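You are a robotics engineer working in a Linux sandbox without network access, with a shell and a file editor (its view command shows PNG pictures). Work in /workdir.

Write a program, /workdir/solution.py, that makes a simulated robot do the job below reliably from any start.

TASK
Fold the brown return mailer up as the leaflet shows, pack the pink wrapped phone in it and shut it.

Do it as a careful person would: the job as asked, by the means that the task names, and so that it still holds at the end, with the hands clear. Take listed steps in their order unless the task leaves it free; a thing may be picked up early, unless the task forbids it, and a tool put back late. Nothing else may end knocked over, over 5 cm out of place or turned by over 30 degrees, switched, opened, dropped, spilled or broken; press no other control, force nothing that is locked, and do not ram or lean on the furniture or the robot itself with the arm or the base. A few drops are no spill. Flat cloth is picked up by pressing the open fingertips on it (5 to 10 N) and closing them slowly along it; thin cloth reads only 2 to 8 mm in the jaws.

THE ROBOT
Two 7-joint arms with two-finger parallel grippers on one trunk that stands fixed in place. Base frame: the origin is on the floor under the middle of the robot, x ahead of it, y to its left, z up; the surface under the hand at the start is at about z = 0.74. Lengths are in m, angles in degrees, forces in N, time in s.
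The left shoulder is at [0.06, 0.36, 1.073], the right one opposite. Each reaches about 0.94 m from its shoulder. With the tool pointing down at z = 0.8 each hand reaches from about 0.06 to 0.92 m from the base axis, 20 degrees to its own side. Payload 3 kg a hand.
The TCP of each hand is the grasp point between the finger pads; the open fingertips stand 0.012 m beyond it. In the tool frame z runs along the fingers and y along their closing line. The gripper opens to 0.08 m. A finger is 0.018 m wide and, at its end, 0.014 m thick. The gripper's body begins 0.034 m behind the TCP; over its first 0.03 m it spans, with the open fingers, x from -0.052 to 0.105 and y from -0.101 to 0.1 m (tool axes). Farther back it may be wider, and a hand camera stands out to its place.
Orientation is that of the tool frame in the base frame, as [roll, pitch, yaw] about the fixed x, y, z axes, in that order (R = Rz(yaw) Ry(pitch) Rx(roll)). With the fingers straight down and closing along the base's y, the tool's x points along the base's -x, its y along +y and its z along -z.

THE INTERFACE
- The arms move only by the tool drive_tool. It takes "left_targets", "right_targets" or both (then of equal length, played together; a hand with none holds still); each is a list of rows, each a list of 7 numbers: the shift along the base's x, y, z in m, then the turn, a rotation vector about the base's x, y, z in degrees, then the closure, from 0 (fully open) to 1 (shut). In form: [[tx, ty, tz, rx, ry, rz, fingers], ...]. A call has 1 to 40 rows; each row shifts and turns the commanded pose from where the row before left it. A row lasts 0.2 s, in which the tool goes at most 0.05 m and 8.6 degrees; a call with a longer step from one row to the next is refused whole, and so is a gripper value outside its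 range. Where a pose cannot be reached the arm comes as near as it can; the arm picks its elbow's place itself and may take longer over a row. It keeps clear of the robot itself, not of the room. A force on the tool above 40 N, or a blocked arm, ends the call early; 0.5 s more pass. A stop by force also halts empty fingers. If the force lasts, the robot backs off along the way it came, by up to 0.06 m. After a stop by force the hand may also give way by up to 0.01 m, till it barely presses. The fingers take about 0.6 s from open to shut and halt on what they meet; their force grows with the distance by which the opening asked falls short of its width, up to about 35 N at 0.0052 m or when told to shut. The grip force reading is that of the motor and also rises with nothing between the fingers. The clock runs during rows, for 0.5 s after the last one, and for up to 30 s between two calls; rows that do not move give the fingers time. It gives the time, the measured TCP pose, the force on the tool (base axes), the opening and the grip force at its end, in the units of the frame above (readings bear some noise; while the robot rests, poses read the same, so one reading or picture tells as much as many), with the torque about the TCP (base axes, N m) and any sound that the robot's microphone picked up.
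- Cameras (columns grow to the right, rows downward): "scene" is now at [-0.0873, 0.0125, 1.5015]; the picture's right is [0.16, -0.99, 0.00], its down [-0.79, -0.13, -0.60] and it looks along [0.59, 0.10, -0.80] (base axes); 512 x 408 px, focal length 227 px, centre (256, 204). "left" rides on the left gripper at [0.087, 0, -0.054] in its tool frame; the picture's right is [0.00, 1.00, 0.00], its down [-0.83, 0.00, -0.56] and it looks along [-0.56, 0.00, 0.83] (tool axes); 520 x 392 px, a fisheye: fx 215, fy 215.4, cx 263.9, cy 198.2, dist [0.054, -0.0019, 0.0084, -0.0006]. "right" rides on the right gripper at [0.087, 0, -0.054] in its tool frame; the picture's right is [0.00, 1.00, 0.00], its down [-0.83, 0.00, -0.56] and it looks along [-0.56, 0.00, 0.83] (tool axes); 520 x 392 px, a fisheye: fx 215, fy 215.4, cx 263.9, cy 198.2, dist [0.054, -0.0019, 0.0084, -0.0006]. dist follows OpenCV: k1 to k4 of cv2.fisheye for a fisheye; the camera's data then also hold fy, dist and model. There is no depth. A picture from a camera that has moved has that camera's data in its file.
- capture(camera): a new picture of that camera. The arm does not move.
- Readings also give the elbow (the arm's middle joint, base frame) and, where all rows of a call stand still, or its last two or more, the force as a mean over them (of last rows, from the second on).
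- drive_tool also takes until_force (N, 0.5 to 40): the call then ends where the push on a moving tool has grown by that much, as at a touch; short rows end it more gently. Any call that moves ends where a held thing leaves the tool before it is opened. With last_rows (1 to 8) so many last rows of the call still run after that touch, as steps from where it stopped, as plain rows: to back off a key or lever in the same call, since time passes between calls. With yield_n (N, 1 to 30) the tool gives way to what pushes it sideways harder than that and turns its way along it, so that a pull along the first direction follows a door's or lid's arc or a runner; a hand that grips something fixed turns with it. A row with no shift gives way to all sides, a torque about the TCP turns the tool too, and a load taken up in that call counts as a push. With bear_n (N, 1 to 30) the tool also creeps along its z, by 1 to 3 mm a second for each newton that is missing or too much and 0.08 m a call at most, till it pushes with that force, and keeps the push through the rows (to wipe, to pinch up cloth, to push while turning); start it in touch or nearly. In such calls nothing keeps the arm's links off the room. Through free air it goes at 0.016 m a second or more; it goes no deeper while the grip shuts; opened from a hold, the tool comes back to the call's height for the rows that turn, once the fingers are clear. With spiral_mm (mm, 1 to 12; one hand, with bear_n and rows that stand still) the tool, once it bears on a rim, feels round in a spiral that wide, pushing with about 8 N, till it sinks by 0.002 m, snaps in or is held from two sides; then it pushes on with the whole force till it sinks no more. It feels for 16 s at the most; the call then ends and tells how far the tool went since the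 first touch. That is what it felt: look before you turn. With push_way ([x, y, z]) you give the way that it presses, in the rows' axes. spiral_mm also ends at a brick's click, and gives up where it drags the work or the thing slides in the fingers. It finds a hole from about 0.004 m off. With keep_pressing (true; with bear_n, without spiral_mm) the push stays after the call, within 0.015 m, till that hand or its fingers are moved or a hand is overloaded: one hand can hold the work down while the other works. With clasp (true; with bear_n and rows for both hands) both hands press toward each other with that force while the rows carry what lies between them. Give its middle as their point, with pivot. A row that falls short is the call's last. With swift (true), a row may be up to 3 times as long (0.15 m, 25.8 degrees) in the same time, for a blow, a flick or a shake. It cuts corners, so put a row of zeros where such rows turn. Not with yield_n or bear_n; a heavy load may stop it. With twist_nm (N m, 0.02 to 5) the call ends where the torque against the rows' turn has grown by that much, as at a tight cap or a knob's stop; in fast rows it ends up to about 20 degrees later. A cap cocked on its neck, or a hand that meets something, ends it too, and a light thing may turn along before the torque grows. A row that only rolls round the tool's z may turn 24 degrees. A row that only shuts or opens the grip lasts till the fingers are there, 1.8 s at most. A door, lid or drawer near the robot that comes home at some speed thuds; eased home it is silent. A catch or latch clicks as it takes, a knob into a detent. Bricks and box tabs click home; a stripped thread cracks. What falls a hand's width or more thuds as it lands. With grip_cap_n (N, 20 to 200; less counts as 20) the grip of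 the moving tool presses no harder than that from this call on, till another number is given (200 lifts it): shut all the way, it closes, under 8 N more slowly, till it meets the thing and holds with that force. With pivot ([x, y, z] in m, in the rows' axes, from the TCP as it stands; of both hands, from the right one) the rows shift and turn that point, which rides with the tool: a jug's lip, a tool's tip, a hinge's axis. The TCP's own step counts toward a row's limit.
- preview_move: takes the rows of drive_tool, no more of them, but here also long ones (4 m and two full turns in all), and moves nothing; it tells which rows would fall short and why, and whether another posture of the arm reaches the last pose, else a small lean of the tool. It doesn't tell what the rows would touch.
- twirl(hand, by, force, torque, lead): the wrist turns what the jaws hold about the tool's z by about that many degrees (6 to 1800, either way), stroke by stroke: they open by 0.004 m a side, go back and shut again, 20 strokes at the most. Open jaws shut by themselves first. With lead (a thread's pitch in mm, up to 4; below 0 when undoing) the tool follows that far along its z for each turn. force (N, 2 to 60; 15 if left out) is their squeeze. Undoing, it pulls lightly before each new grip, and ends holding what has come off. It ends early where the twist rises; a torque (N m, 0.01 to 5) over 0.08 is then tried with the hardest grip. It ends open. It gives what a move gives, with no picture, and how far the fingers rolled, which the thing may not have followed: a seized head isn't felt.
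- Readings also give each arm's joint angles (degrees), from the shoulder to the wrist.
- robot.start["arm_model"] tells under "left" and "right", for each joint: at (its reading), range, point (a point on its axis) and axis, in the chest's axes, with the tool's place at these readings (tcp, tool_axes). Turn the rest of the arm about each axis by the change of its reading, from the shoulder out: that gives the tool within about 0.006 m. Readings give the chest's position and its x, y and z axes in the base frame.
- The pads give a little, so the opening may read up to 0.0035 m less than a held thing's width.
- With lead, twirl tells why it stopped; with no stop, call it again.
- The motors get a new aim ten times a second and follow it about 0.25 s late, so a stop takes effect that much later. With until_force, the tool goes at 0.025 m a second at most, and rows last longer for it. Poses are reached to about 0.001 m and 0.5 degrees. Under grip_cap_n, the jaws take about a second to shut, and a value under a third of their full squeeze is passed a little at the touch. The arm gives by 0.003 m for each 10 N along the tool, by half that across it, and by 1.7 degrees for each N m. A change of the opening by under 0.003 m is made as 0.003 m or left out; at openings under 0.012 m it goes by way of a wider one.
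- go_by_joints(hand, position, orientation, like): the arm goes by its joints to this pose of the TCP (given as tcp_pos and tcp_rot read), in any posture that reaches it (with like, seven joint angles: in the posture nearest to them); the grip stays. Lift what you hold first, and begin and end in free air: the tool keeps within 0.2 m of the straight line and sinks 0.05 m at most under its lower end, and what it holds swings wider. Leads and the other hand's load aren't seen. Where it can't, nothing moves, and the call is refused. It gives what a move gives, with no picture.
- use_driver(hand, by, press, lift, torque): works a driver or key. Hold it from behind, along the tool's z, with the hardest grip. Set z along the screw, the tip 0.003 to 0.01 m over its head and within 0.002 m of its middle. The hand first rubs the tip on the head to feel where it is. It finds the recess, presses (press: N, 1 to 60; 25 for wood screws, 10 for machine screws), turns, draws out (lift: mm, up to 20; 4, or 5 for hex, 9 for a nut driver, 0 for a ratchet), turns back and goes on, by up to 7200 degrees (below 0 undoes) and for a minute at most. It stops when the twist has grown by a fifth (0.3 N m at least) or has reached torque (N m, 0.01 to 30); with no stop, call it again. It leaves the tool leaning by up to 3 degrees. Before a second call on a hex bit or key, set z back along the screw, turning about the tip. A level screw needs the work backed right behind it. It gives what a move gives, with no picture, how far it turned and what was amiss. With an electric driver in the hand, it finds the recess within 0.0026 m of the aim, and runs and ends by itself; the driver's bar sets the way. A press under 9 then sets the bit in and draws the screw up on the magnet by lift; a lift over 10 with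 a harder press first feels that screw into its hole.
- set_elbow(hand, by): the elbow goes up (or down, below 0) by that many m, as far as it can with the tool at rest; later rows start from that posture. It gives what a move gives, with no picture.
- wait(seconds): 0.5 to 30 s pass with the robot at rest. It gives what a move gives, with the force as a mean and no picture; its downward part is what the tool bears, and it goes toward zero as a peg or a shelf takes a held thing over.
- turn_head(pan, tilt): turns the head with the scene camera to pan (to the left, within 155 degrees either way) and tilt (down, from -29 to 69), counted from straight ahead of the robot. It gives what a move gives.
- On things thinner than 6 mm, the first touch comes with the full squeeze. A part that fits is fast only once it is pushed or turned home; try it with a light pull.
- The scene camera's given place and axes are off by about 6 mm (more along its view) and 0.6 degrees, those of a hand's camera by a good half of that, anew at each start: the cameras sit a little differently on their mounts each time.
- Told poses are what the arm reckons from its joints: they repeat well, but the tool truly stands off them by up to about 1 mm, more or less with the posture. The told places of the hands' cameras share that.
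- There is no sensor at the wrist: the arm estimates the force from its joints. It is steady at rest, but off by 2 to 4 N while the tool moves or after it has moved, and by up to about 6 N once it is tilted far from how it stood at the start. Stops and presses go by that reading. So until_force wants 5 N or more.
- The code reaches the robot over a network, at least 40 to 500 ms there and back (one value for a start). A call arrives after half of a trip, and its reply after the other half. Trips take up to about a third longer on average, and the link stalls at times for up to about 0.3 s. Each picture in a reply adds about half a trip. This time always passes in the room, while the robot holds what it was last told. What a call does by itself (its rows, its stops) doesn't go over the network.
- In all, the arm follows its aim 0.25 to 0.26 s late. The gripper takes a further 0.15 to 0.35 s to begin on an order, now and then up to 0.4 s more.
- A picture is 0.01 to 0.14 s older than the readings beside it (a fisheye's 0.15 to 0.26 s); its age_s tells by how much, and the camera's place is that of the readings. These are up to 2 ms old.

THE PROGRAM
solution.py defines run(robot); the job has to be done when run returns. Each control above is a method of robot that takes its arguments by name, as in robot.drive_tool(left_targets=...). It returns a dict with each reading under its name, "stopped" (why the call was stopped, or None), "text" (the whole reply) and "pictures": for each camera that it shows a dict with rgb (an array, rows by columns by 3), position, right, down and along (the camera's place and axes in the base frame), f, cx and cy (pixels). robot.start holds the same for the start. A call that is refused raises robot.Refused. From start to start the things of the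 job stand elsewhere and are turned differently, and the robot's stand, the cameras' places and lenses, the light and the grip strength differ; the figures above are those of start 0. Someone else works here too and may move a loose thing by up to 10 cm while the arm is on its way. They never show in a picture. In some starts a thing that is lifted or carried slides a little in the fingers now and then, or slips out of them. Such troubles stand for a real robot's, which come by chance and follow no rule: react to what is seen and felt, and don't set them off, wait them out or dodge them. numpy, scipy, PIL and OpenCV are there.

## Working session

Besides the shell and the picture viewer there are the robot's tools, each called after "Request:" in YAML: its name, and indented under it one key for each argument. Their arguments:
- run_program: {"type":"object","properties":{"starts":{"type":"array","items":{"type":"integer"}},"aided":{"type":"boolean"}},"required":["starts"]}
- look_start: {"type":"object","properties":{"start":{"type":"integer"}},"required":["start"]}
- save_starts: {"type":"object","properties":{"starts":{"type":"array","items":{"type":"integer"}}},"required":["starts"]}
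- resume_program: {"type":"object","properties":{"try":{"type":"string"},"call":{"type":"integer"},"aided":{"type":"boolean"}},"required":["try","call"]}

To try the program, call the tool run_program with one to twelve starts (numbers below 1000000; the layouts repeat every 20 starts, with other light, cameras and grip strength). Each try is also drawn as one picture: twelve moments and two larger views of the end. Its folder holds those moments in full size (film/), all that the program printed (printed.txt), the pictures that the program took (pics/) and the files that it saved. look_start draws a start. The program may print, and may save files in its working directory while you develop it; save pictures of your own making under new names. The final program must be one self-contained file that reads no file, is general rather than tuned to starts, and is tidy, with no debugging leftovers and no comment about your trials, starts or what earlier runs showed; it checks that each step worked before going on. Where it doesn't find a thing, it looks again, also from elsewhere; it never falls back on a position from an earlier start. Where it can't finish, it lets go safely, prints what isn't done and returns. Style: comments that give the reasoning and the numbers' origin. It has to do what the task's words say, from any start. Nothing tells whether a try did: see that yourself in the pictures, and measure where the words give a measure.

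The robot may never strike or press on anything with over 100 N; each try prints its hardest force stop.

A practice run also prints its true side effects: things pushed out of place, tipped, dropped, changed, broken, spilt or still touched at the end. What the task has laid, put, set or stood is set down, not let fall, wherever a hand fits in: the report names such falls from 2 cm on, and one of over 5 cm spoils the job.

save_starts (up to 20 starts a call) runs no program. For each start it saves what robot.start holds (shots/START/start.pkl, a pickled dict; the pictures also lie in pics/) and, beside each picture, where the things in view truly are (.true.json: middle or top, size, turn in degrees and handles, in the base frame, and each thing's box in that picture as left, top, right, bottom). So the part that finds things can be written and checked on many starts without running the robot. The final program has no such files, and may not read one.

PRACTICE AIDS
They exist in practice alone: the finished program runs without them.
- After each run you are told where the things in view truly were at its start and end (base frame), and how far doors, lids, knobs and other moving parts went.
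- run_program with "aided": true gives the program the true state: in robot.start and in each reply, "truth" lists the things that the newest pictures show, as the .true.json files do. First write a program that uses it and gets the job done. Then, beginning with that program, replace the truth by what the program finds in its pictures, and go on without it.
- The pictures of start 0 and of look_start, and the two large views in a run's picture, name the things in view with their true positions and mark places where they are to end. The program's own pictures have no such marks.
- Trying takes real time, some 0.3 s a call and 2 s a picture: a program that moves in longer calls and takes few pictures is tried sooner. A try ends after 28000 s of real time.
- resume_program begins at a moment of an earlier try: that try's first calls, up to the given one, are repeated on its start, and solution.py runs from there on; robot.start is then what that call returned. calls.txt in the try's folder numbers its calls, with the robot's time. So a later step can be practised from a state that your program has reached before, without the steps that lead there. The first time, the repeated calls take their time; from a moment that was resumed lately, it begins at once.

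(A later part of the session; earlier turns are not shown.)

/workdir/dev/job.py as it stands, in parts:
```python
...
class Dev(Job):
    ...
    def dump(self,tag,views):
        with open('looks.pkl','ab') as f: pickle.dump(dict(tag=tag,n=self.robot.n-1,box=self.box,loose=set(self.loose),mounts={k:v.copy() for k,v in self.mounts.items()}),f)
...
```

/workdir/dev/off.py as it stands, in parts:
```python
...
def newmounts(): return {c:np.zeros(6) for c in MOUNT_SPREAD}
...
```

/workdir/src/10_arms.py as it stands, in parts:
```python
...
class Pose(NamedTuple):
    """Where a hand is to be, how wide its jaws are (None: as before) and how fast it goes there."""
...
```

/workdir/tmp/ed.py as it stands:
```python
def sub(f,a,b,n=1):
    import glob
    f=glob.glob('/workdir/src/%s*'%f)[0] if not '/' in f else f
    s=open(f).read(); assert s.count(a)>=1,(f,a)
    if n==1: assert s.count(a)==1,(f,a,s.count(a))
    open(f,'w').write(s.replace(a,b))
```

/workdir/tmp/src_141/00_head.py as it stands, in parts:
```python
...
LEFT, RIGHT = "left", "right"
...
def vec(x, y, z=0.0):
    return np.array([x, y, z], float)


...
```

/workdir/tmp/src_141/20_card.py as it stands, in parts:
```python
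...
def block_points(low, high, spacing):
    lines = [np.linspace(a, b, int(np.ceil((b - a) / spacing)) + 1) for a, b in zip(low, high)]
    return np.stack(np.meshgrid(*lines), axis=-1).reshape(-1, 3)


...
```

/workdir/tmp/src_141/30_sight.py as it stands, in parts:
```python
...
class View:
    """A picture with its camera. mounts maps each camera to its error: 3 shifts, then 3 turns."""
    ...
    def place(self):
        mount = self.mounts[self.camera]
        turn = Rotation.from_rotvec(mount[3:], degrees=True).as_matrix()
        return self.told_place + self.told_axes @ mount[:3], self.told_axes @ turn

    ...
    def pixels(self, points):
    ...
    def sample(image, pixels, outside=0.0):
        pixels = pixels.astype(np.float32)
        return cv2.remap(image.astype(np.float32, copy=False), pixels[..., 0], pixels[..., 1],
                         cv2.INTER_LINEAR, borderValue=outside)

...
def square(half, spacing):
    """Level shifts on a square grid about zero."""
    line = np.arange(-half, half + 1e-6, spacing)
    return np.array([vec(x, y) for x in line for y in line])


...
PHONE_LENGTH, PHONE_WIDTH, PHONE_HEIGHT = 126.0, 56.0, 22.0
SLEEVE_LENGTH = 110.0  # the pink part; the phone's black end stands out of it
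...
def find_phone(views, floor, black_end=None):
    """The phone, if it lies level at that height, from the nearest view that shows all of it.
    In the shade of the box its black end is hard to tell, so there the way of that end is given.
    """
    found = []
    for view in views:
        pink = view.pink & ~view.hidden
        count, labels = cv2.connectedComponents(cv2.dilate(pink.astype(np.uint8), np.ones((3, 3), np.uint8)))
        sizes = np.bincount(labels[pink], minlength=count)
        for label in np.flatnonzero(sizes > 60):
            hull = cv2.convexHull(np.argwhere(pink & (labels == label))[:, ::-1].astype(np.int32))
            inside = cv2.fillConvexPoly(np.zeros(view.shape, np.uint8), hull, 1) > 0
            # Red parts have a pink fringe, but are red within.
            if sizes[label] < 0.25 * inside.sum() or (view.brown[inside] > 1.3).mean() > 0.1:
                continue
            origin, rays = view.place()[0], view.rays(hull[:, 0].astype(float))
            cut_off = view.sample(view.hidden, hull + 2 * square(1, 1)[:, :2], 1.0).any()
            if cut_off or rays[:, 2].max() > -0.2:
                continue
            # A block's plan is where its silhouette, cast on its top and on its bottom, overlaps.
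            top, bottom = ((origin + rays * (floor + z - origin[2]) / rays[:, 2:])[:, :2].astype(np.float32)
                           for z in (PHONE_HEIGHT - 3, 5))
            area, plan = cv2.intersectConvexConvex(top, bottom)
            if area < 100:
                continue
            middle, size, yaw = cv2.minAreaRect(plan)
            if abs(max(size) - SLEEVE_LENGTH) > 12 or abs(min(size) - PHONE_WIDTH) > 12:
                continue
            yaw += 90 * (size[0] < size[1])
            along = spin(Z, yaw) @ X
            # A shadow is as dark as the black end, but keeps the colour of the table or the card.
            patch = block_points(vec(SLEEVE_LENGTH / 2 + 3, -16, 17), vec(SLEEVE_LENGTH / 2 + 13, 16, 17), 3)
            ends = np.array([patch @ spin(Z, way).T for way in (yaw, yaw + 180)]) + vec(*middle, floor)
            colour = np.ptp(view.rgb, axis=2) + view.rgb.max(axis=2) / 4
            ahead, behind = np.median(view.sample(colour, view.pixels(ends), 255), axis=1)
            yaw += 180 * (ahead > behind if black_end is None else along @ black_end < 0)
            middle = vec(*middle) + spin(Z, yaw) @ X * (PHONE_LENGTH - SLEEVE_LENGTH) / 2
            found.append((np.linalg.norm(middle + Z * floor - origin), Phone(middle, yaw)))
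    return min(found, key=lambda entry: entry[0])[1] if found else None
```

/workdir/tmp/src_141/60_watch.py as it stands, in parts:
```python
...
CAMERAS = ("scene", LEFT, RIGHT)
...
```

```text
truly, at the start (base frame, m): brown return mailer middle [0.426, 0.065, 0.741], turned -17.0 degrees; pink wrapped phone middle [0.539, -0.114, 0.751], turned 156.0 degrees; brown return mailer inside top [0.427, 0.068, 0.743], turned -17.0 degrees; brown return mailer tuck flap middle [0.49, 0.27, 0.741], turned to -0.0 degrees (shut 90.0, open 0.0); brown return mailer right front ear middle [0.512, -0.038, 0.741], turned to -0.0 degrees (shut 90.0, open 0.0); red front shell middle [0.564, -0.318, 0.751], turned -90.0 degrees; white keypad middle [0.424, -0.318, 0.756], turned -90.0 degrees; brown return mailer lid middle [0.469, 0.205, 0.741], turned to -0.0 degrees (shut 90.0, open 0.0); brown return mailer right lid wing middle [0.563, 0.177, 0.741], turned to 0.0 degrees (shut 90.0, open 0.0); brown return mailer front wall middle [0.405, -0.006, 0.741], turned to 0.0 degrees (shut 90.0, open 0.0); brown return mailer right wall top middle [0.562, 0.023, 0.741], turned to 0.0 degrees (shut 90.0, open 0.0); brown return mailer right outer wall middle [0.537, 0.03, 0.741], turned to -0.0 degrees (shut 90.0, open 0.0); brown return mailer right inner wall middle [0.586, 0.016, 0.741], turned to 0.0 degrees (shut 90.0, open 0.0); brown return mailer left lid wing middle [0.376, 0.235, 0.741], turned to 0.0 degrees (shut 90.0, open 0.0); brown return mailer back wall middle [0.448, 0.135, 0.741], turned to -0.0 degrees (shut 90.0, open 0.0); brown return mailer right back ear middle [0.555, 0.101, 0.741], turned to 0.0 degrees (shut 90.0, open 0.0)
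truly, at the end (base frame, m): brown return mailer inside top [0.419, 0.084, 0.743], turned -91.0 degrees; brown return mailer right wall top middle [0.415, -0.006, 0.787], turned to 88.8 degrees (shut 90.0, open 0.0); brown return mailer left wall top middle [0.416, 0.174, 0.786], turned to 93.8 degrees (shut 90.0, open 0.0); brown return mailer right outer wall middle [0.415, -0.009, 0.764], turned to 89.4 degrees (shut 90.0, open 0.0); brown return mailer right lid wing middle [0.414, 0.004, 0.768], turned to 96.1 degrees (shut 90.0, open 0.0); brown return mailer left outer wall middle [0.416, 0.178, 0.764], turned to 89.4 degrees (shut 90.0, open 0.0); brown return mailer left lid wing middle [0.416, 0.165, 0.768], turned to 95.0 degrees (shut 90.0, open 0.0); brown return mailer right inner wall middle [0.415, -0.002, 0.765], turned to 90.3 degrees (shut 90.0, open 0.0); brown return mailer left inner wall middle [0.416, 0.171, 0.764], turned to 85.3 degrees (shut 90.0, open 0.0); brown return mailer lid middle [0.416, 0.084, 0.784], turned to 91.1 degrees (shut 90.0, open 0.0); brown return mailer back wall middle [0.466, 0.084, 0.764], turned to 91.5 degrees (shut 90.0, open 0.0); brown return mailer front wall middle [0.364, 0.085, 0.764], turned to 89.0 degrees (shut 90.0, open 0.0); white keypad middle [0.424, -0.318, 0.756], turned -90.0 degrees; red front shell middle [0.564, -0.318, 0.751], turned -90.0 degrees; small display middle [0.424, -0.403, 0.755], turned -90.0 degrees; large parts board middle [0.507, -0.403, 0.746], turned -90.0 degrees
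truly, parts that move: brown return mailer tuck flap turns from 90 (shut) to 0 (open) degrees: -0 at the start, -0.4 to 120.2 on the way, 88.3 at the end; brown return mailer right front ear turns from 90 (shut) to 0 (open) degrees: -0 at the start, -28.3 to 172 on the way, 89.4 at the end; brown return mailer lid turns from 90 (shut) to 0 (open) degrees: -0 at the start, -63.4 to 91.1 on the way, 91.1 at the end; brown return mailer right lid wing turns from 90 (shut) to 0 (open) degrees: 0 at the start, 0 to 159.3 on the way, 96.1 at the end; brown return mailer front wall turns from 90 (shut) to 0 (open) degrees: 0 at the start, -0.1 to 146.7 on the way, 89 at the end; brown return mailer right wall top turns from 90 (shut) to 0 (open) degrees: 0 at the start, -0.1 to 98.9 on the way, 88.8 at the end; brown return mailer right outer wall turns from 90 (shut) to 0 (open) degrees: -0 at the start, -0 to 90.6 on the way, 89.4 at the end; brown return mailer right inner wall turns from 90 (shut) to 0 (open) degrees: 0 at the start, 0 to 100.9 on the way, 90.3 at the end
The mailer is folded, with the phone in it, and shut.

start 1076: the program ran to its end; ended at 847 s after 500 calls; force stops 0; side effects: none; picture: runs/142_start1076/film.png
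truly, at the start (base frame, m): brown return mailer middle [0.477, 0.27, 0.741], turned 1.0 degrees; pink wrapped phone middle [0.369, 0.043, 0.751], turned 97.0 degrees; brown return mailer inside top [0.476, 0.274, 0.743], turned 1.0 degrees; brown return mailer left lid wing middle [0.375, 0.416, 0.741], turned to 0.0 degrees (shut 90.0, open 0.0); brown return mailer lid middle [0.473, 0.417, 0.741], turned to -0.0 degrees (shut 90.0, open 0.0); brown return mailer back wall middle [0.475, 0.344, 0.741], turned to -0.0 degrees (shut 90.0, open 0.0); brown return mailer left back ear middle [0.363, 0.34, 0.741], turned to 0.0 degrees (shut 90.0, open 0.0); brown return mailer tuck flap middle [0.471, 0.485, 0.741], turned to -0.0 degrees (shut 90.0, open 0.0); brown return mailer left outer wall middle [0.361, 0.267, 0.741], turned to -0.0 degrees (shut 90.0, open 0.0); brown return mailer front wall middle [0.478, 0.196, 0.741], turned to 0.0 degrees (shut 90.0, open 0.0); brown return mailer right lid wing middle [0.571, 0.421, 0.741], turned to 0.0 degrees (shut 90.0, open 0.0); brown return mailer left wall top middle [0.335, 0.267, 0.741], turned to 0.0 degrees (shut 90.0, open 0.0); brown return mailer right back ear middle [0.587, 0.346, 0.741], turned to 0.0 degrees (shut 90.0, open 0.0); brown return mailer left inner wall middle [0.31, 0.266, 0.741], turned to 0.0 degrees (shut 90.0, open 0.0); brown return mailer right front ear middle [0.59, 0.2, 0.741], turned to -0.0 degrees (shut 90.0, open 0.0); brown return mailer left front ear middle [0.366, 0.195, 0.741], turned to -0.0 degrees (shut 90.0, open 0.0)
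truly, at the end (base frame, m): brown return mailer left wall top middle [0.422, 0.185, 0.786], turned to 91.7 degrees (shut 90.0, open 0.0); brown return mailer right wall top middle [0.419, 0.004, 0.787], turned to 88.8 degrees (shut 90.0, open 0.0); brown return mailer left outer wall middle [0.423, 0.188, 0.764], turned to 89.4 degrees (shut 90.0, open 0.0); brown return mailer left lid wing middle [0.422, 0.175, 0.769], turned to 95.2 degrees (shut 90.0, open 0.0); brown return mailer right outer wall middle [0.419, 0.001, 0.764], turned to 89.4 degrees (shut 90.0, open 0.0); brown return mailer right lid wing middle [0.419, 0.014, 0.769], turned to 95.1 degrees (shut 90.0, open 0.0); brown return mailer left inner wall middle [0.422, 0.181, 0.765], turned to 87.4 degrees (shut 90.0, open 0.0); brown return mailer right inner wall middle [0.419, 0.008, 0.765], turned to 90.3 degrees (shut 90.0, open 0.0); brown return mailer lid middle [0.421, 0.094, 0.785], turned to 90.5 degrees (shut 90.0, open 0.0); brown return mailer back wall middle [0.472, 0.094, 0.764], turned to 91.5 degrees (shut 90.0, open 0.0); brown return mailer front wall middle [0.369, 0.095, 0.764], turned to 89.0 degrees (shut 90.0, open 0.0); white keypad middle [0.374, -0.268, 0.756], turned -90.0 degrees; red front shell middle [0.514, -0.268, 0.751], turned -90.0 degrees; small display middle [0.374, -0.353, 0.755], turned -90.0 degrees; green keypad board middle [0.514, -0.353, 0.754], turned -90.0 degrees; large parts board middle [0.456, -0.354, 0.746], turned -90.0 degrees
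truly, parts that move: brown return mailer left lid wing turns from 90 (shut) to 0 (open) degrees: 0 at the start, -0.4 to 162.9 on the way, 95.2 at the end; brown return mailer lid turns from 90 (shut) to 0 (open) degrees: -0 at the start, -65.1 to 90.5 on the way, 90.5 at the end; brown return mailer back wall turns from 90 (shut) to 0 (open) degrees: -0 at the start, -0 to 147.8 on the way, 91.5 at the end; brown return mailer left back ear turns from 90 (shut) to 0 (open) degrees: 0 at the start, -27.8 to 162.9 on the way, 89.4 at the end; brown return mailer tuck flap turns from 90 (shut) to 0 (open) degrees: -0 at the start, -0.2 to 117.5 on the way, 88.9 at the end; brown return mailer left outer wall turns from 90 (shut) to 0 (open) degrees: -0 at the start, -0.8 to 90.6 on the way, 89.4 at the end; brown return mailer front wall turns from 90 (shut) to 0 (open) degrees: 0 at the start, 0 to 145.6 on the way, 89 at the end; brown return mailer right lid wing turns from 90 (shut) to 0 (open) degrees: 0 at the start, 0 to 161.3 on the way, 95.1 at the end
The mailer is folded, with the phone in it, and shut.

start 1095: the program ran to its end; ended at 950 s after 477 calls; force stops 0; side effects: none; picture: runs/142_start1095/film.png
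truly, at the start (base frame, m): brown return mailer middle [0.594, 0.06, 0.741], turned 30.0 degrees; pink wrapped phone middle [0.818, -0.062, 0.751], turned 150.0 degrees; brown return mailer inside top [0.592, 0.064, 0.743], turned 30.0 degrees; brown return mailer lid middle [0.521, 0.187, 0.741], turned to -0.0 degrees (shut 90.0, open 0.0); brown return mailer tuck flap middle [0.487, 0.247, 0.741], turned to -0.0 degrees (shut 90.0, open 0.0); brown return mailer left lid wing middle [0.435, 0.14, 0.741], turned to 0.0 degrees (shut 90.0, open 0.0); brown return mailer back wall middle [0.557, 0.125, 0.741], turned to -0.0 degrees (shut 90.0, open 0.0); brown return mailer right lid wing middle [0.605, 0.237, 0.741], turned to 0.0 degrees (shut 90.0, open 0.0); brown return mailer left back ear middle [0.461, 0.067, 0.741], turned to 0.0 degrees (shut 90.0, open 0.0); brown return mailer right back ear middle [0.655, 0.179, 0.741], turned to 0.0 degrees (shut 90.0, open 0.0); brown return mailer left front ear middle [0.533, -0.059, 0.741], turned to -0.0 degrees (shut 90.0, open 0.0); brown return mailer left inner wall middle [0.449, -0.023, 0.741], turned to -0.0 degrees (shut 90.0, open 0.0); brown return mailer left wall top middle [0.471, -0.011, 0.741], turned to -0.0 degrees (shut 90.0, open 0.0); brown return mailer left outer wall middle [0.493, 0.002, 0.741], turned to -0.0 degrees (shut 90.0, open 0.0); brown return mailer right outer wall middle [0.694, 0.118, 0.741], turned to -0.0 degrees (shut 90.0, open 0.0); brown return mailer front wall middle [0.631, -0.004, 0.741], turned to 0.0 degrees (shut 90.0, open 0.0)
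truly, at the end (base frame, m): brown return mailer right wall top middle [0.415, 0.01, 0.787], turned to 88.7 degrees (shut 90.0, open 0.0); brown return mailer left wall top middle [0.423, 0.191, 0.787], turned to 89.9 degrees (shut 90.0, open 0.0); brown return mailer right lid wing middle [0.415, 0.02, 0.769], turned to 95.5 degrees (shut 90.0, open 0.0); brown return mailer right outer wall middle [0.415, 0.007, 0.764], turned to 89.4 degrees (shut 90.0, open 0.0); brown return mailer left outer wall middle [0.423, 0.194, 0.764], turned to 89.4 degrees (shut 90.0, open 0.0); brown return mailer left lid wing middle [0.422, 0.181, 0.769], turned to 95.2 degrees (shut 90.0, open 0.0); brown return mailer right inner wall middle [0.415, 0.014, 0.765], turned to 90.4 degrees (shut 90.0, open 0.0); brown return mailer left inner wall middle [0.423, 0.187, 0.765], turned to 89.2 degrees (shut 90.0, open 0.0); brown return mailer lid middle [0.419, 0.1, 0.785], turned to 90.4 degrees (shut 90.0, open 0.0); brown return mailer back wall middle [0.47, 0.098, 0.764], turned to 91.5 degrees (shut 90.0, open 0.0); brown return mailer front wall middle [0.367, 0.103, 0.764], turned to 89.0 degrees (shut 90.0, open 0.0); magnifying glass middle [0.672, 0.544, 0.749], turned -128.0 degrees
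truly, parts that move: brown return mailer lid turns from 90 (shut) to 0 (open) degrees: -0 at the start, -63.5 to 90.4 on the way, 90.4 at the end; brown return mailer tuck flap turns from 90 (shut) to 0 (open) degrees: -0 at the start, -0.7 to 117.9 on the way, 89 at the end; brown return mailer left lid wing turns from 90 (shut) to 0 (open) degrees: 0 at the start, -0.5 to 158.1 on the way, 95.2 at the end; brown return mailer back wall turns from 90 (shut) to 0 (open) degrees: -0 at the start, -0.2 to 146.2 on the way, 91.5 at the end; brown return mailer right lid wing turns from 90 (shut) to 0 (open) degrees: 0 at the start, -0.1 to 163 on the way, 95.5 at the end; brown return mailer left back ear turns from 90 (shut) to 0 (open) degrees: 0 at the start, -23.9 to 165.2 on the way, 89.4 at the end; brown return mailer right back ear turns from 90 (shut) to 0 (open) degrees: 0 at the start, -23.9 to 158.9 on the way, 89.4 at the end; brown return mailer left front ear turns from 90 (shut) to 0 (open) degrees: -0 at the start, -27.9 to 166.3 on the way, 89.4 at the end
The mailer is folded, with the phone in it, and shut.
```

```bash
cd /workdir; ls runs/142_start1043/pics | grep png | tr '\n' ' ' | cut -c1-2500; echo; awk '{printf "%s:%s%s ", $1, int($2), substr($4,1,1)}' runs/142_start1043/calls.txt | cut -c2700-3900
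```

```text
000_left.png 000_right.png 000_scene.png 005_scene.png 006_left.png 007_right.png 013_scene.png 014_left.png 015_right.png 037_scene.png 038_left.png 039_right.png 045_right.png 062_scene.png 063_left.png 064_right.png 079_scene.png 080_left.png 081_right.png 090_scene.png 091_left.png 092_right.png 106_scene.png 107_left.png 108_right.png 117_scene.png 118_left.png 119_right.png 130_scene.png 131_left.png 132_right.png 153_scene.png 154_left.png 155_right.png 168_scene.png 169_left.png 170_right.png 187_scene.png 188_left.png 189_right.png 198_scene.png 199_left.png 200_right.png 212_scene.png 213_left.png 214_right.png 227_scene.png 228_left.png 229_right.png 252_scene.png 253_left.png 254_right.png 264_scene.png 265_left.png 266_right.png 286_scene.png 287_left.png 288_right.png 294_scene.png 295_left.png 296_right.png 329_scene.png 330_left.png 331_right.png 337_scene.png 338_left.png 339_right.png 380_scene.png 381_left.png 382_right.png 387_scene.png 388_left.png 389_right.png 396_right.png 402_scene.png 403_left.png 404_right.png 415_right.png 421_scene.png 422_left.png 423_right.png 434_right.png 440_scene.png 441_left.png 442_right.png 452_right.png 458_scene.png 459_left.png 460_right.png 469_scene.png 470_left.png 471_right.png 476_scene.png 477_left.png 478_right.png 486_right.png 491_scene.png 492_left.png 493_right.png 503_right.png 509_scene.png 510_left.png 511_right.png 522_right.png 528_scene.png 529_left.png 530_right.png 540_right.png 546_scene.png 547_left.png 548_right.png 557_scene.png 558_left.png 559_right.png 562_scene.png 563_left.png 564_right.png 572_right.png 577_scene.png 578_left.png 579_right.png 590_right.png 596_scene.png 597_left.png 598_right.png 609_right.png 615_scene.png 616_left.png 617_right.png 628_right.png 634_scene.png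 635_left.png 636_right.png 645_scene.png 646_left.png 647_right.png 650_scene.png 651_left.png 652_right.png 660_right.png 665_scene.png 666_left.png 667_right.png 678_right.png 684_scene.png 685_left.png 686_right.png 697_right.png 703_scene.png 704_left.png 705_right.png 716_right.png 721_scene.png 722_left.png 723_right.png 732_scene.png 733_left.png 734_right.png 737_scene.png 738_left.png 739_right.png 747_right.png 752_scene.png 753_left.png 754_right.png 765_right.png 771_scene.png 772_left.png 773_right.png 783_right.png 789_scene.png 790_left.png 791_right.png 802_right.png 808_scene.png 809_left.png 810_right.png 819_scene.png 820_left.png 821_right.png 824_scene.png 825_left.png 826_ri

1:567d 322:569d 323:570d 324:572d 325:574d 326:576d 327:577d 328:579d 329:582d 330:584d 331:585d 332:588d 333:589d 334:591d 335:592d 336:593g 337:594g 338:596d 339:598d 340:600g 341:602d 342:602c 343:602c 344:603c 345:605d 346:606g 347:608g 348:609d 349:609c 350:610c 351:610c 352:611d 353:613d 354:615d 355:618d 356:619g 357:620d 358:621c 359:622d 360:625d 361:626g 362:628d 363:629t 364:629c 365:629c 366:630c 367:631t 368:632g 369:633g 370:635d 371:637g 372:638g 373:640d 374:641g 375:642g 376:644d 377:644c 378:646d 379:648d 380:649g 381:651d 382:652t 383:653c 384:653c 385:653c 386:654t 387:655g 388:656g 389:659d 390:660g 391:661g 392:663d 393:664g 394:666g 395:667d 396:667c 397:669d 398:671d 399:672g 400:675d 401:676t 402:676c 403:676c 404:676c 405:678t 406:679g 407:680g 408:682d 409:684g 410:686d 411:687g 412:688g 413:690d 414:690c 415:692d 416:694d 417:695g 418:697d 419:698t 420:698c 421:699c 422:699c 423:700t 424:702d 425:705d 426:706g 427:707g 428:709d 429:710g 430:712d 431:712c 432:713c 433:713c 434:714g 435:715g 436:717d 437:719d 438:719c 439:719c 440:719c 441:721d 442:723d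 443:725d 444:726g 445:728g 446:730d 447:731d 448:732c 449:733d 450:736d 451:738d 452:739t 453:739c 454:73
```

```bash
cd /workdir; export OMP_NUM_THREADS=1; cat > tmp/c.py <<'E'
exec(open('/workdir/dev/off.py').read())
def load(f):
    c=json.load(open(f[:-4]+'.json')); c['rgb']=cv2.cvtColor(cv2.imread(f),cv2.COLOR_BGR2RGB); return c
ims=[]
for n in ('396','415','486'):
    p=load(f'runs/142_start1043/pics/{n}_right.png')
    # hand pose from camera pose
    C=np.column_stack([p['right'],p['down'],p['along']]); T=np.column_stack([[0,1,0],[-.83,0,-.56],[-.56,0,.83]])
    R=Rotation.from_matrix(C@T.T).as_matrix(); P=np.multiply(p['position'],1000)-R@vec(87,0,-54)
    v=View(RIGHT,p,{RIGHT:Pose(P,R,80)},newmounts())
    print(n,P.round(),R[:,0].round(2),find_phone([v],740))
    im=p['rgb'][...,::-1].copy(); ims.append(im); m=im.copy(); m[v.hidden]//=2; m[v.pink]=(0,255,0)
    if n=='396': first=m
cv2.imwrite('tmp/v.png',np.vstack([np.hstack(ims[:2]),np.hstack([ims[2],first])]))
E
python3 tmp/c.py
```

```text
396 [ 551. -214.  837.] [-1.  0. -0.] None
415 [ 549. -215.  837.] [-1.  0. -0.] None
486 [ 551. -214.  836.] [-1.  0. -0.] None
```

View /workdir/tmp/v.png

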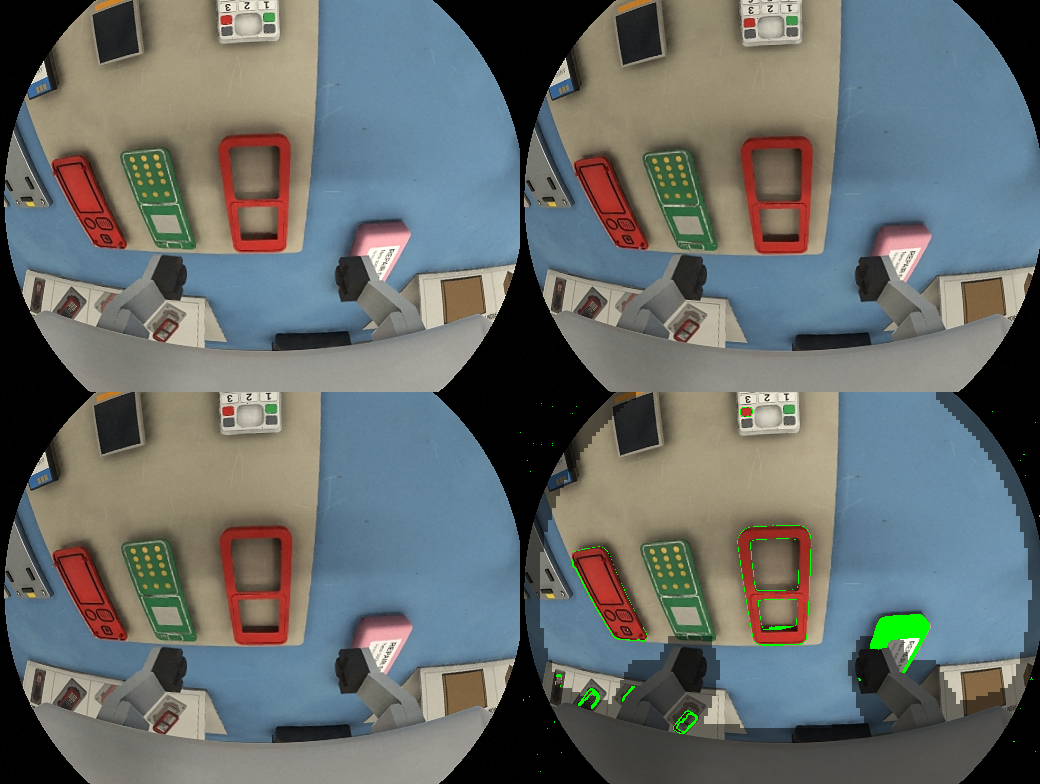

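```bash
cd /workdir; export OMP_NUM_THREADS=1; cat > tmp/c.py <<'E'
exec(open('/workdir/dev/off.py').read())
def load(f):
    c=json.load(open(f[:-4]+'.json')); c['rgb']=cv2.cvtColor(cv2.imread(f),cv2.COLOR_BGR2RGB); return c
def viewof(f):
    p=load(f); cam=f.split('_')[-1][:-4]; hands={}
    if cam!='scene':
        C=np.column_stack([p['right'],p['down'],p['along']]); T=np.column_stack([[0,1,0],[-.83,0,-.56],[-.56,0,.83]])
        R=Rotation.from_matrix(C@T.T).as_matrix(); hands={cam:Pose(np.multiply(p['position'],1000)-R@vec(87,0,-54),R,80)}
    return View(cam,p,hands,newmounts())
E
cp tmp/c.py dev/vo.py; cat >> tmp/c.py <<'E'
ims=[]
for n in ('380_scene','381_left','382_right','402_scene','403_left','404_right'):
    v=viewof(f'runs/142_start1043/pics/{n}.png'); print(n,find_phone([v],740))
    if n[0]=='4':
        px=v.pixels(vec(600,-170,750)[None])[0]; im=v.picture['rgb'][...,::-1].copy(); m=im.copy(); m[v.pink]=(0,255,0)
        ims.append(np.vstack([cv2.resize(cv2.getRectSubPix(x,(120,90),tuple(map(float,px.round()+.5))),None,fx=4,fy=4,interpolation=cv2.INTER_NEAREST) for x in (im,m)]))
cv2.imwrite('tmp/v.png',np.hstack(ims))
E
python3 tmp/c.py
```

```text
380_scene Phone(middle=array([ 545.5, -223.8,    0. ]), yaw=np.float64(178.0997314453125))
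381_left None
382_right None
402_scene Phone(middle=array([ 544.5, -223.6,    0. ]), yaw=np.float64(178.1020736694336))
403_left None
404_right None
```

View /workdir/tmp/v.png

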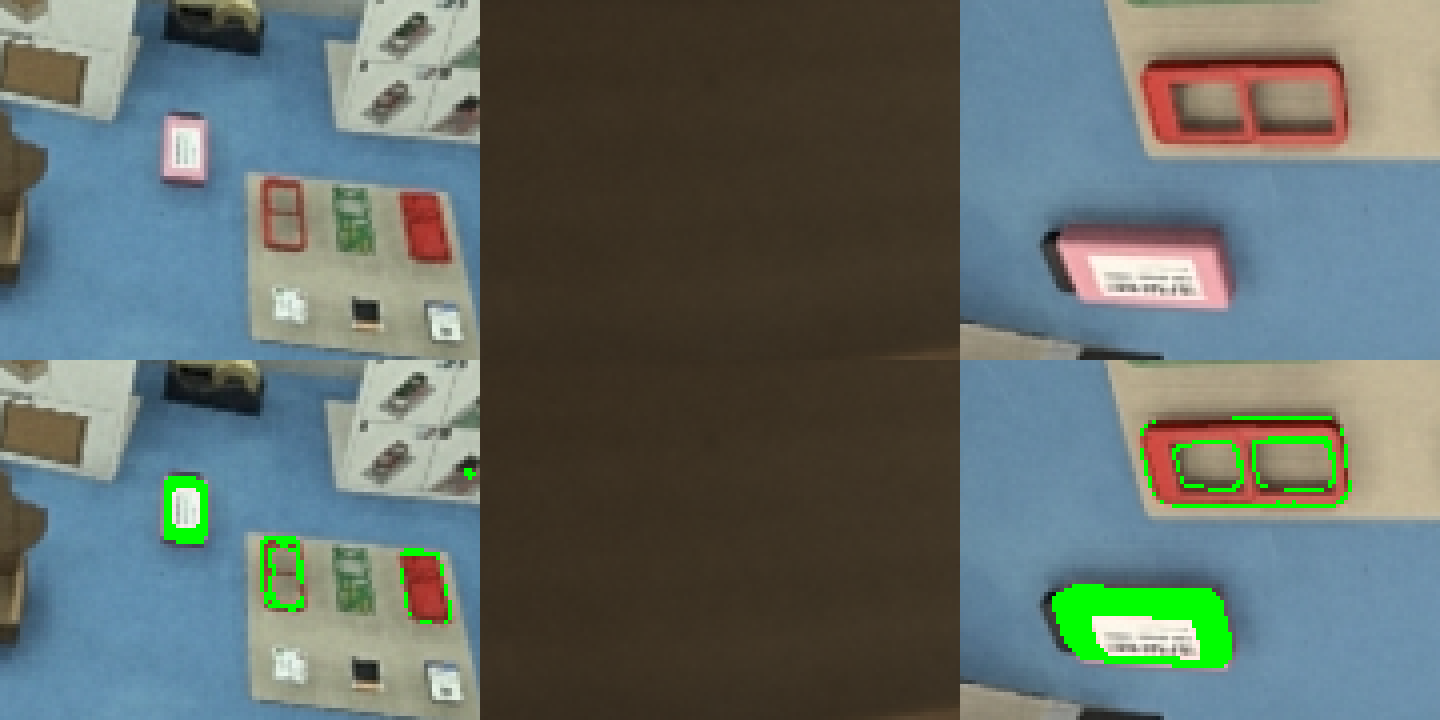

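```bash
cd /workdir; export OMP_NUM_THREADS=1; cat > dev/blobs.py <<'E'
import sys
exec(open('/workdir/dev/vo.py').read())
def blobs(view,floor):
    pink = view.pink & ~view.hidden
    count, labels = cv2.connectedComponents(cv2.dilate(pink.astype(np.uint8), np.ones((3, 3), np.uint8)))
    sizes = np.bincount(labels[pink], minlength=count)
    for label in np.flatnonzero(sizes > 60):
        own=pink & (labels == label)
        hull = cv2.convexHull(np.argwhere(own)[:, ::-1].astype(np.int32))
        inside = cv2.fillConvexPoly(np.zeros(view.shape, np.uint8), hull, 1) > 0
        origin, rays = view.place()[0], view.rays(hull[:, 0].astype(float))
        cut_off = view.sample(view.hidden, hull + 2 * square(1, 1)[:, :2], 1.0).any()
        if cut_off or rays[:, 2].max() > -0.2: continue
        top, bottom = ((origin + rays * (floor + z - origin[2]) / rays[:, 2:])[:, :2].astype(np.float32) for z in (PHONE_HEIGHT - 3, 5))
        area, plan = cv2.intersectConvexConvex(top, bottom)
        if area < 100: continue
        middle, size, yaw = cv2.minAreaRect(plan)
        if abs(max(size) - SLEEVE_LENGTH) > 30 or abs(min(size) - PHONE_WIDTH) > 25: continue
        yield dict(mid=middle,L=max(size),W=min(size),fill=sizes[label]/inside.sum(),red=(view.brown[inside]>1.3).mean(),
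          hue=np.median(view.brown[own]),hue20=np.percentile(view.brown[own],20),B=np.median(view.rgb[...,2][inside]),B80=np.percentile(view.rgb[...,2][inside],85),Bp=np.median(view.rgb[...,2][own]),n=inside.sum(),cam=view.camera,dist=np.linalg.norm(vec(*middle,floor)-origin))
out=[]
part=int(sys.argv[1])
if part==0:
  for d in sorted(glob.glob('shots/*')):
    T={}
    for c in CAMERAS:
        for t in json.load(open(f'{d}/pics/000_{c}.true.json'))['things']: T[t['name']]=t
    for c in CAMERAS:
        for b in blobs(viewof(f'{d}/pics/000_{c}.png'),740):
            t=T.get('pink wrapped phone'); b['err']=np.linalg.norm(np.multiply(t['centre'][:2],1000)-b['mid']) if t else 999; b['src']=d+c; out.append(b)
runs=sorted(glob.glob('runs/129_*')+glob.glob('runs/131_*')+glob.glob('runs/14[12]_*'))
for run in runs[part::2]:
    for f in sorted(glob.glob(run+'/pics/*.png'))[:130]:
        for b in blobs(viewof(f),740): b['src']=f; b['err']=-1; out.append(b)
pickle.dump(out,open(f'tmp/blobs{part}.pkl','wb')); print(len(out))
E
time (python3 dev/blobs.py 0 & python3 dev/blobs.py 1; wait)
python3 - <<'E'
import pickle,numpy as np
import matplotlib; matplotlib.use('Agg'); import matplotlib.pyplot as plt
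B=pickle.load(open('/workdir/tmp/blobs0.pkl','rb'))+pickle.load(open('/workdir/tmp/blobs1.pkl','rb'))
g=lambda k:np.array([b[k] for b in B])
ok=(g('fill')>=.25)&(g('red')<=.1)&(abs(g('L')-110)<=12)&(abs(g('W')-56)<=12); sc=g('cam')=='scene'
f,a=plt.subplots(2,3,figsize=(15,9))
for ax,(x,y) in zip(a.flat,(('hue','B'),('hue','B80'),('fill','red'),('L','W'),('hue20','Bp'),('dist','L'))):
    ax.scatter(g(x)[~ok],g(y)[~ok],s=4,c='grey'); ax.scatter(g(x)[ok&sc],g(y)[ok&sc],s=6,c='b'); ax.scatter(g(x)[ok&~sc],g(y)[ok&~sc],s=6,c='g'); ax.set_xlabel(x); ax.set_ylabel(y)
plt.tight_layout(); plt.savefig('/workdir/tmp/v.png',dpi=90)
E
```

```text
1236
1784
real	1m1.142s
user	1m34.629s
sys	0m8.014s
Traceback (most recent call last):
  File "<stdin>", line 2, in <module>
ModuleNotFoundError: No module named 'matplotlib'
```

View /workdir/tmp/v.png

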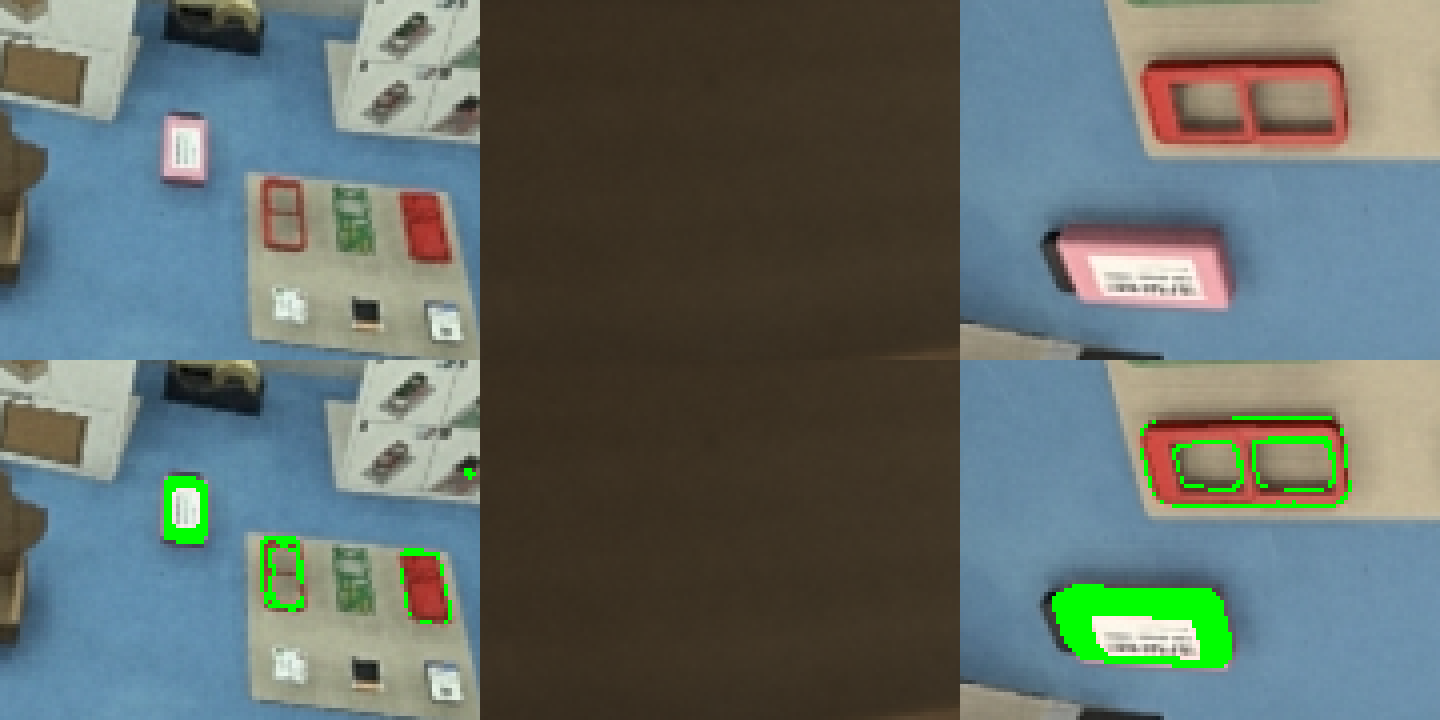

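```bash
cd /workdir; python3 - <<'E'
import pickle,numpy as np
np.set_printoptions(precision=2,suppress=True,linewidth=200)
B=pickle.load(open('/workdir/tmp/blobs0.pkl','rb'))+pickle.load(open('/workdir/tmp/blobs1.pkl','rb'))
g=lambda k:np.array([b[k] for b in B])
ok=(g('fill')>=.25)&(g('red')<=.1)&(abs(g('L')-110)<=12)&(abs(g('W')-56)<=12); sc=g('cam')=='scene'
print('hue hist'); h,e=np.histogram(g('hue'),np.arange(.5,1.16,.025)); h2,_=np.histogram(g('hue')[ok],e); print(list(zip(e.round(3).tolist(),h.tolist(),h2.tolist())))
lab=g('err')>=0
for name,m in (('true(labelled)',lab&(g('err')<30)),('false(labelled)',lab&(g('err')>30)),('hue<.92',g('hue')<.92),('hue>.92',g('hue')>=.92)):
    print(name,m.sum(),'passing',(m&ok).sum())
    for k in ('hue','fill','red','B','B80','Bp','L','W'): print('   ',k,np.percentile(g(k)[m],[0,1,10,50,90,99,100]))
m=(g('hue')<.92)&~ok
print(m.sum(),'fill',(m&(g('fill')<.25)).sum(),'red',(m&(g('red')>.1)).sum(),'Llong',(m&(g('L')>122)).sum(),'Lshort',(m&(g('L')<98)).sum(),'Wwide',(m&(g('W')>68)).sum(),'Wnarrow',(m&(g('W')<44)).sum())
for b in B:
    if '1043/pics/404' in b['src'] or '1043/pics/402' in b['src']: print({k:(round(float(v),2) if isinstance(v,(float,np.floating)) else v) for k,v in b.items()})
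E
```

```text
hue hist
[(0.5, 0, 0), (0.525, 0, 0), (0.55, 0, 0), (0.575, 0, 0), (0.6, 5, 5), (0.625, 17, 17), (0.65, 19, 19), (0.675, 100, 96), (0.7, 238, 222), (0.725, 224, 211), (0.75, 144, 136), (0.775, 122, 115), (0.8, 285, 263), (0.825, 296, 260), (0.85, 205, 169), (0.875, 72, 44), (0.9, 47, 9), (0.925, 28, 0), (0.95, 20, 0), (0.975, 31, 0), (1.0, 110, 3), (1.025, 556, 38), (1.05, 443, 50), (1.075, 56, 17), (1.1, 2, 0), (1.125, 0, 0)]
true(labelled) 239 passing 239
    hue [0.66 0.67 0.7  0.76 0.82 0.83 0.84]
    fill [0.53 0.54 0.56 0.59 0.64 0.67 0.67]
    red [0. 0. 0. 0. 0. 0. 0.]
    B [121.11 125.94 133.19 148.49 156.14 164.78 168.89]
    B80 [151.41 160.92 175.29 196.75 210.32 218.93 225.9 ]
    Bp [109.96 111.93 126.73 142.41 150.38 156.53 160.48]
    L [104.11 105.78 108.67 112.33 116.61 119.35 120.29]
    W [49.75 52.48 54.68 56.46 58.32 60.01 60.36]
false(labelled) 200 passing 7
    hue [0.68 0.76 0.97 1.04 1.07 1.08 1.09]
    fill [0.04 0.05 0.06 0.21 0.33 0.95 0.98]
    red [0.   0.   0.12 0.37 0.83 0.87 0.89]
    B [ 32.48  33.39  36.74  59.06  71.   146.38 162.06]
    B80 [ 39.7   41.32  45.6   81.77  92.86 205.04 221.59]
    Bp [ 51.5   56.4   63.61  72.58  81.15 141.48 155.31]
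    L [ 80.28  84.89 101.69 110.72 113.82 133.09 139.94]
    W [31.33 35.35 38.85 47.61 51.89 53.61 55.89]
hue<.92 1762 passing 1565
    hue [0.62 0.64 0.7  0.8  0.86 0.91 0.92]
    fill [0.06 0.15 0.55 0.59 0.63 0.68 0.74]
    red [0.   0.   0.   0.   0.   0.76 0.9 ]
    B [ 27.91  36.62 103.97 138.69 154.42 165.26 172.89]
    B80 [ 35.14  48.95 145.46 186.83 206.17 219.65 236.28]
    Bp [ 44.54  58.8   87.69 129.22 148.03 159.29 168.11]
    L [ 80.11  86.02 105.02 112.69 118.84 123.16 139.15]
    W [31.07 33.15 53.25 57.1  61.93 67.94 79.93]
hue>.92 1258 passing 109
    hue [0.92 0.93 1.02 1.05 1.07 1.09 1.11]
    fill [0.03 0.05 0.08 0.23 0.4  0.9  0.98]
    red [0.   0.   0.09 0.32 0.57 0.86 0.89]
    B [ 27.49  33.26  40.9   61.19  72.54  84.89 128.96]
    B80 [ 36.9   42.75  60.52  83.47  94.94 103.53 184.85]
    Bp [ 40.53  47.09  57.94  71.97  81.6   88.12 118.93]
    L [ 80.02  84.75 103.24 110.61 113.59 115.44 139.94]
    W [31.05 31.61 36.97 48.37 51.55 52.9  57.31]
197 fill 42 red 91 Llong 32 Lshort 57 Wwide 18 Wnarrow 103
{'mid': (643.3201293945312, -102.93719482421875), 'L': 105.18, 'W': 51.55, 'fill': 0.62, 'red': 0.0, 'hue': 0.63, 'hue20': 0.57, 'B': 171.99, 'B80': 207.24, 'Bp': 167.48, 'n': np.int64(180), 'cam': 'scene', 'dist': 1060.64, 'src': 'runs/142_start1043/pics/402_scene.png', 'err': -1}
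{'mid': (552.4948120117188, -223.86929321289062), 'L': 106.01, 'W': 45.79, 'fill': 0.43, 'red': 0.01, 'hue': 1.04, 'hue20': 0.98, 'B': 85.54, 'B80': 103.55, 'Bp': 72.94, 'n': np.int64(193), 'cam': 'scene', 'dist': 1020.75, 'src': 'runs/142_start1043/pics/402_scene.png', 'err': -1}
{'mid': (563.6078491210938, -389.000732421875), 'L': 109.26, 'W': 49.82, 'fill': 0.08, 'red': 0.75, 'hue': 1.03, 'hue20': 0.96, 'B': 56.74, 'B80': 67.06, 'Bp': 65.34, 'n': np.int64(1747), 'cam': 'right', 'dist': 417.06, 'src': 'runs/142_start1043/pics/404_right.png', 'err': -1}
{'mid': (562.331298828125, -222.6122589111328), 'L': 109.76, 'W': 46.91, 'fill': 0.21, 'red': 0.22, 'hue': 1.03, 'hue20': 0.95, 'B': 71.36, 'B80': 101.45, 'Bp': 79.96, 'n': np.int64(1066), 'cam': 'right', 'dist': 476.67, 'src': 'runs/142_start1043/pics/404_right.png', 'err': -1}
```

```bash
cd /workdir; export OMP_NUM_THREADS=1; python3 - <<'E'
exec(open('/workdir/tmp/ed.py').read())
sub('30','''            hull = cv2.convexHull(np.argwhere(pink & (labels == label))[:, ::-1].astype(np.int32))
            inside = cv2.fillConvexPoly(np.zeros(view.shape, np.uint8), hull, 1) > 0
            # Red parts have a pink fringe, but are red within.
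            if sizes[label] < 0.25 * inside.sum() or (view.brown[inside] > 1.3).mean() > 0.1:
                continue
''','''            patch = pink & (labels == label)
            hull = cv2.convexHull(np.argwhere(patch)[:, ::-1].astype(np.int32))
            inside = cv2.fillConvexPoly(np.zeros(view.shape, np.uint8), hull, 1) > 0
            # Red parts have a pink fringe, but are red within. A thin red frame blurs to pink all
            # over, but its hue is above 1, where the wrapping's is 0.6 to 0.9.
            red = (view.brown[inside] > 1.3).mean() > 0.1 or np.median(view.brown[patch]) > 0.96
            if red or sizes[label] < 0.25 * inside.sum():
                continue
''')
sub('30','''            patch = block_points(vec(SLEEVE_LENGTH / 2 + 3, -16, 17), vec(SLEEVE_LENGTH / 2 + 13, 16, 17), 3)
            ends = np.array([patch @ spin''','''            end = block_points(vec(SLEEVE_LENGTH / 2 + 3, -16, 17), vec(SLEEVE_LENGTH / 2 + 13, 16, 17), 3)
            ends = np.array([end @ spin''')
E
cat > tmp/c.py <<'E'
exec(open('/workdir/dev/vo.py').read())
B=pickle.load(open('/workdir/tmp/blobs0.pkl','rb'))+pickle.load(open('/workdir/tmp/blobs1.pkl','rb'))
ok=[b for b in B if b['fill']>=.25 and b['red']<=.1 and abs(b['L']-110)<=12 and abs(b['W']-56)<=12 and b['hue']<=.96 and b['err']<0]
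pick=sorted(ok,key=lambda b:-b['hue'])[:16]+sorted(ok,key=lambda b:b['B80'])[:16]+sorted(ok,key=lambda b:b['fill'])[:16]+sorted(ok,key=lambda b:b['hue'])[:12]
T=[]
for b in pick:
    v=viewof(b['src']); px=v.pixels(vec(*b['mid'],755)[None])[0]; s=int(max(40,2.2*b['n']**.5))
    t=cv2.resize(cv2.getRectSubPix(v.picture['rgb'][...,::-1].copy(),(s,s),tuple(map(float,px))),(120,120)); cv2.putText(t,'%.2f %.2f'%(b['hue'],b['fill']),(2,12),0,.4,(255,255,255)); T.append(t)
cv2.imwrite('tmp/v.png',np.vstack([np.hstack(T[i:i+12]) for i in range(0,60,12)]))
for n in ('380_scene','402_scene'): print(find_phone([viewof(f'runs/142_start1043/pics/{n}.png')],740))
E
python3 tmp/c.py
```

```text
Phone(middle=array([ 635.3, -103.2,    0. ]), yaw=np.float64(182.0569314956665))
Phone(middle=array([ 635.3, -103.2,    0. ]), yaw=np.float64(182.05928778648376))
```

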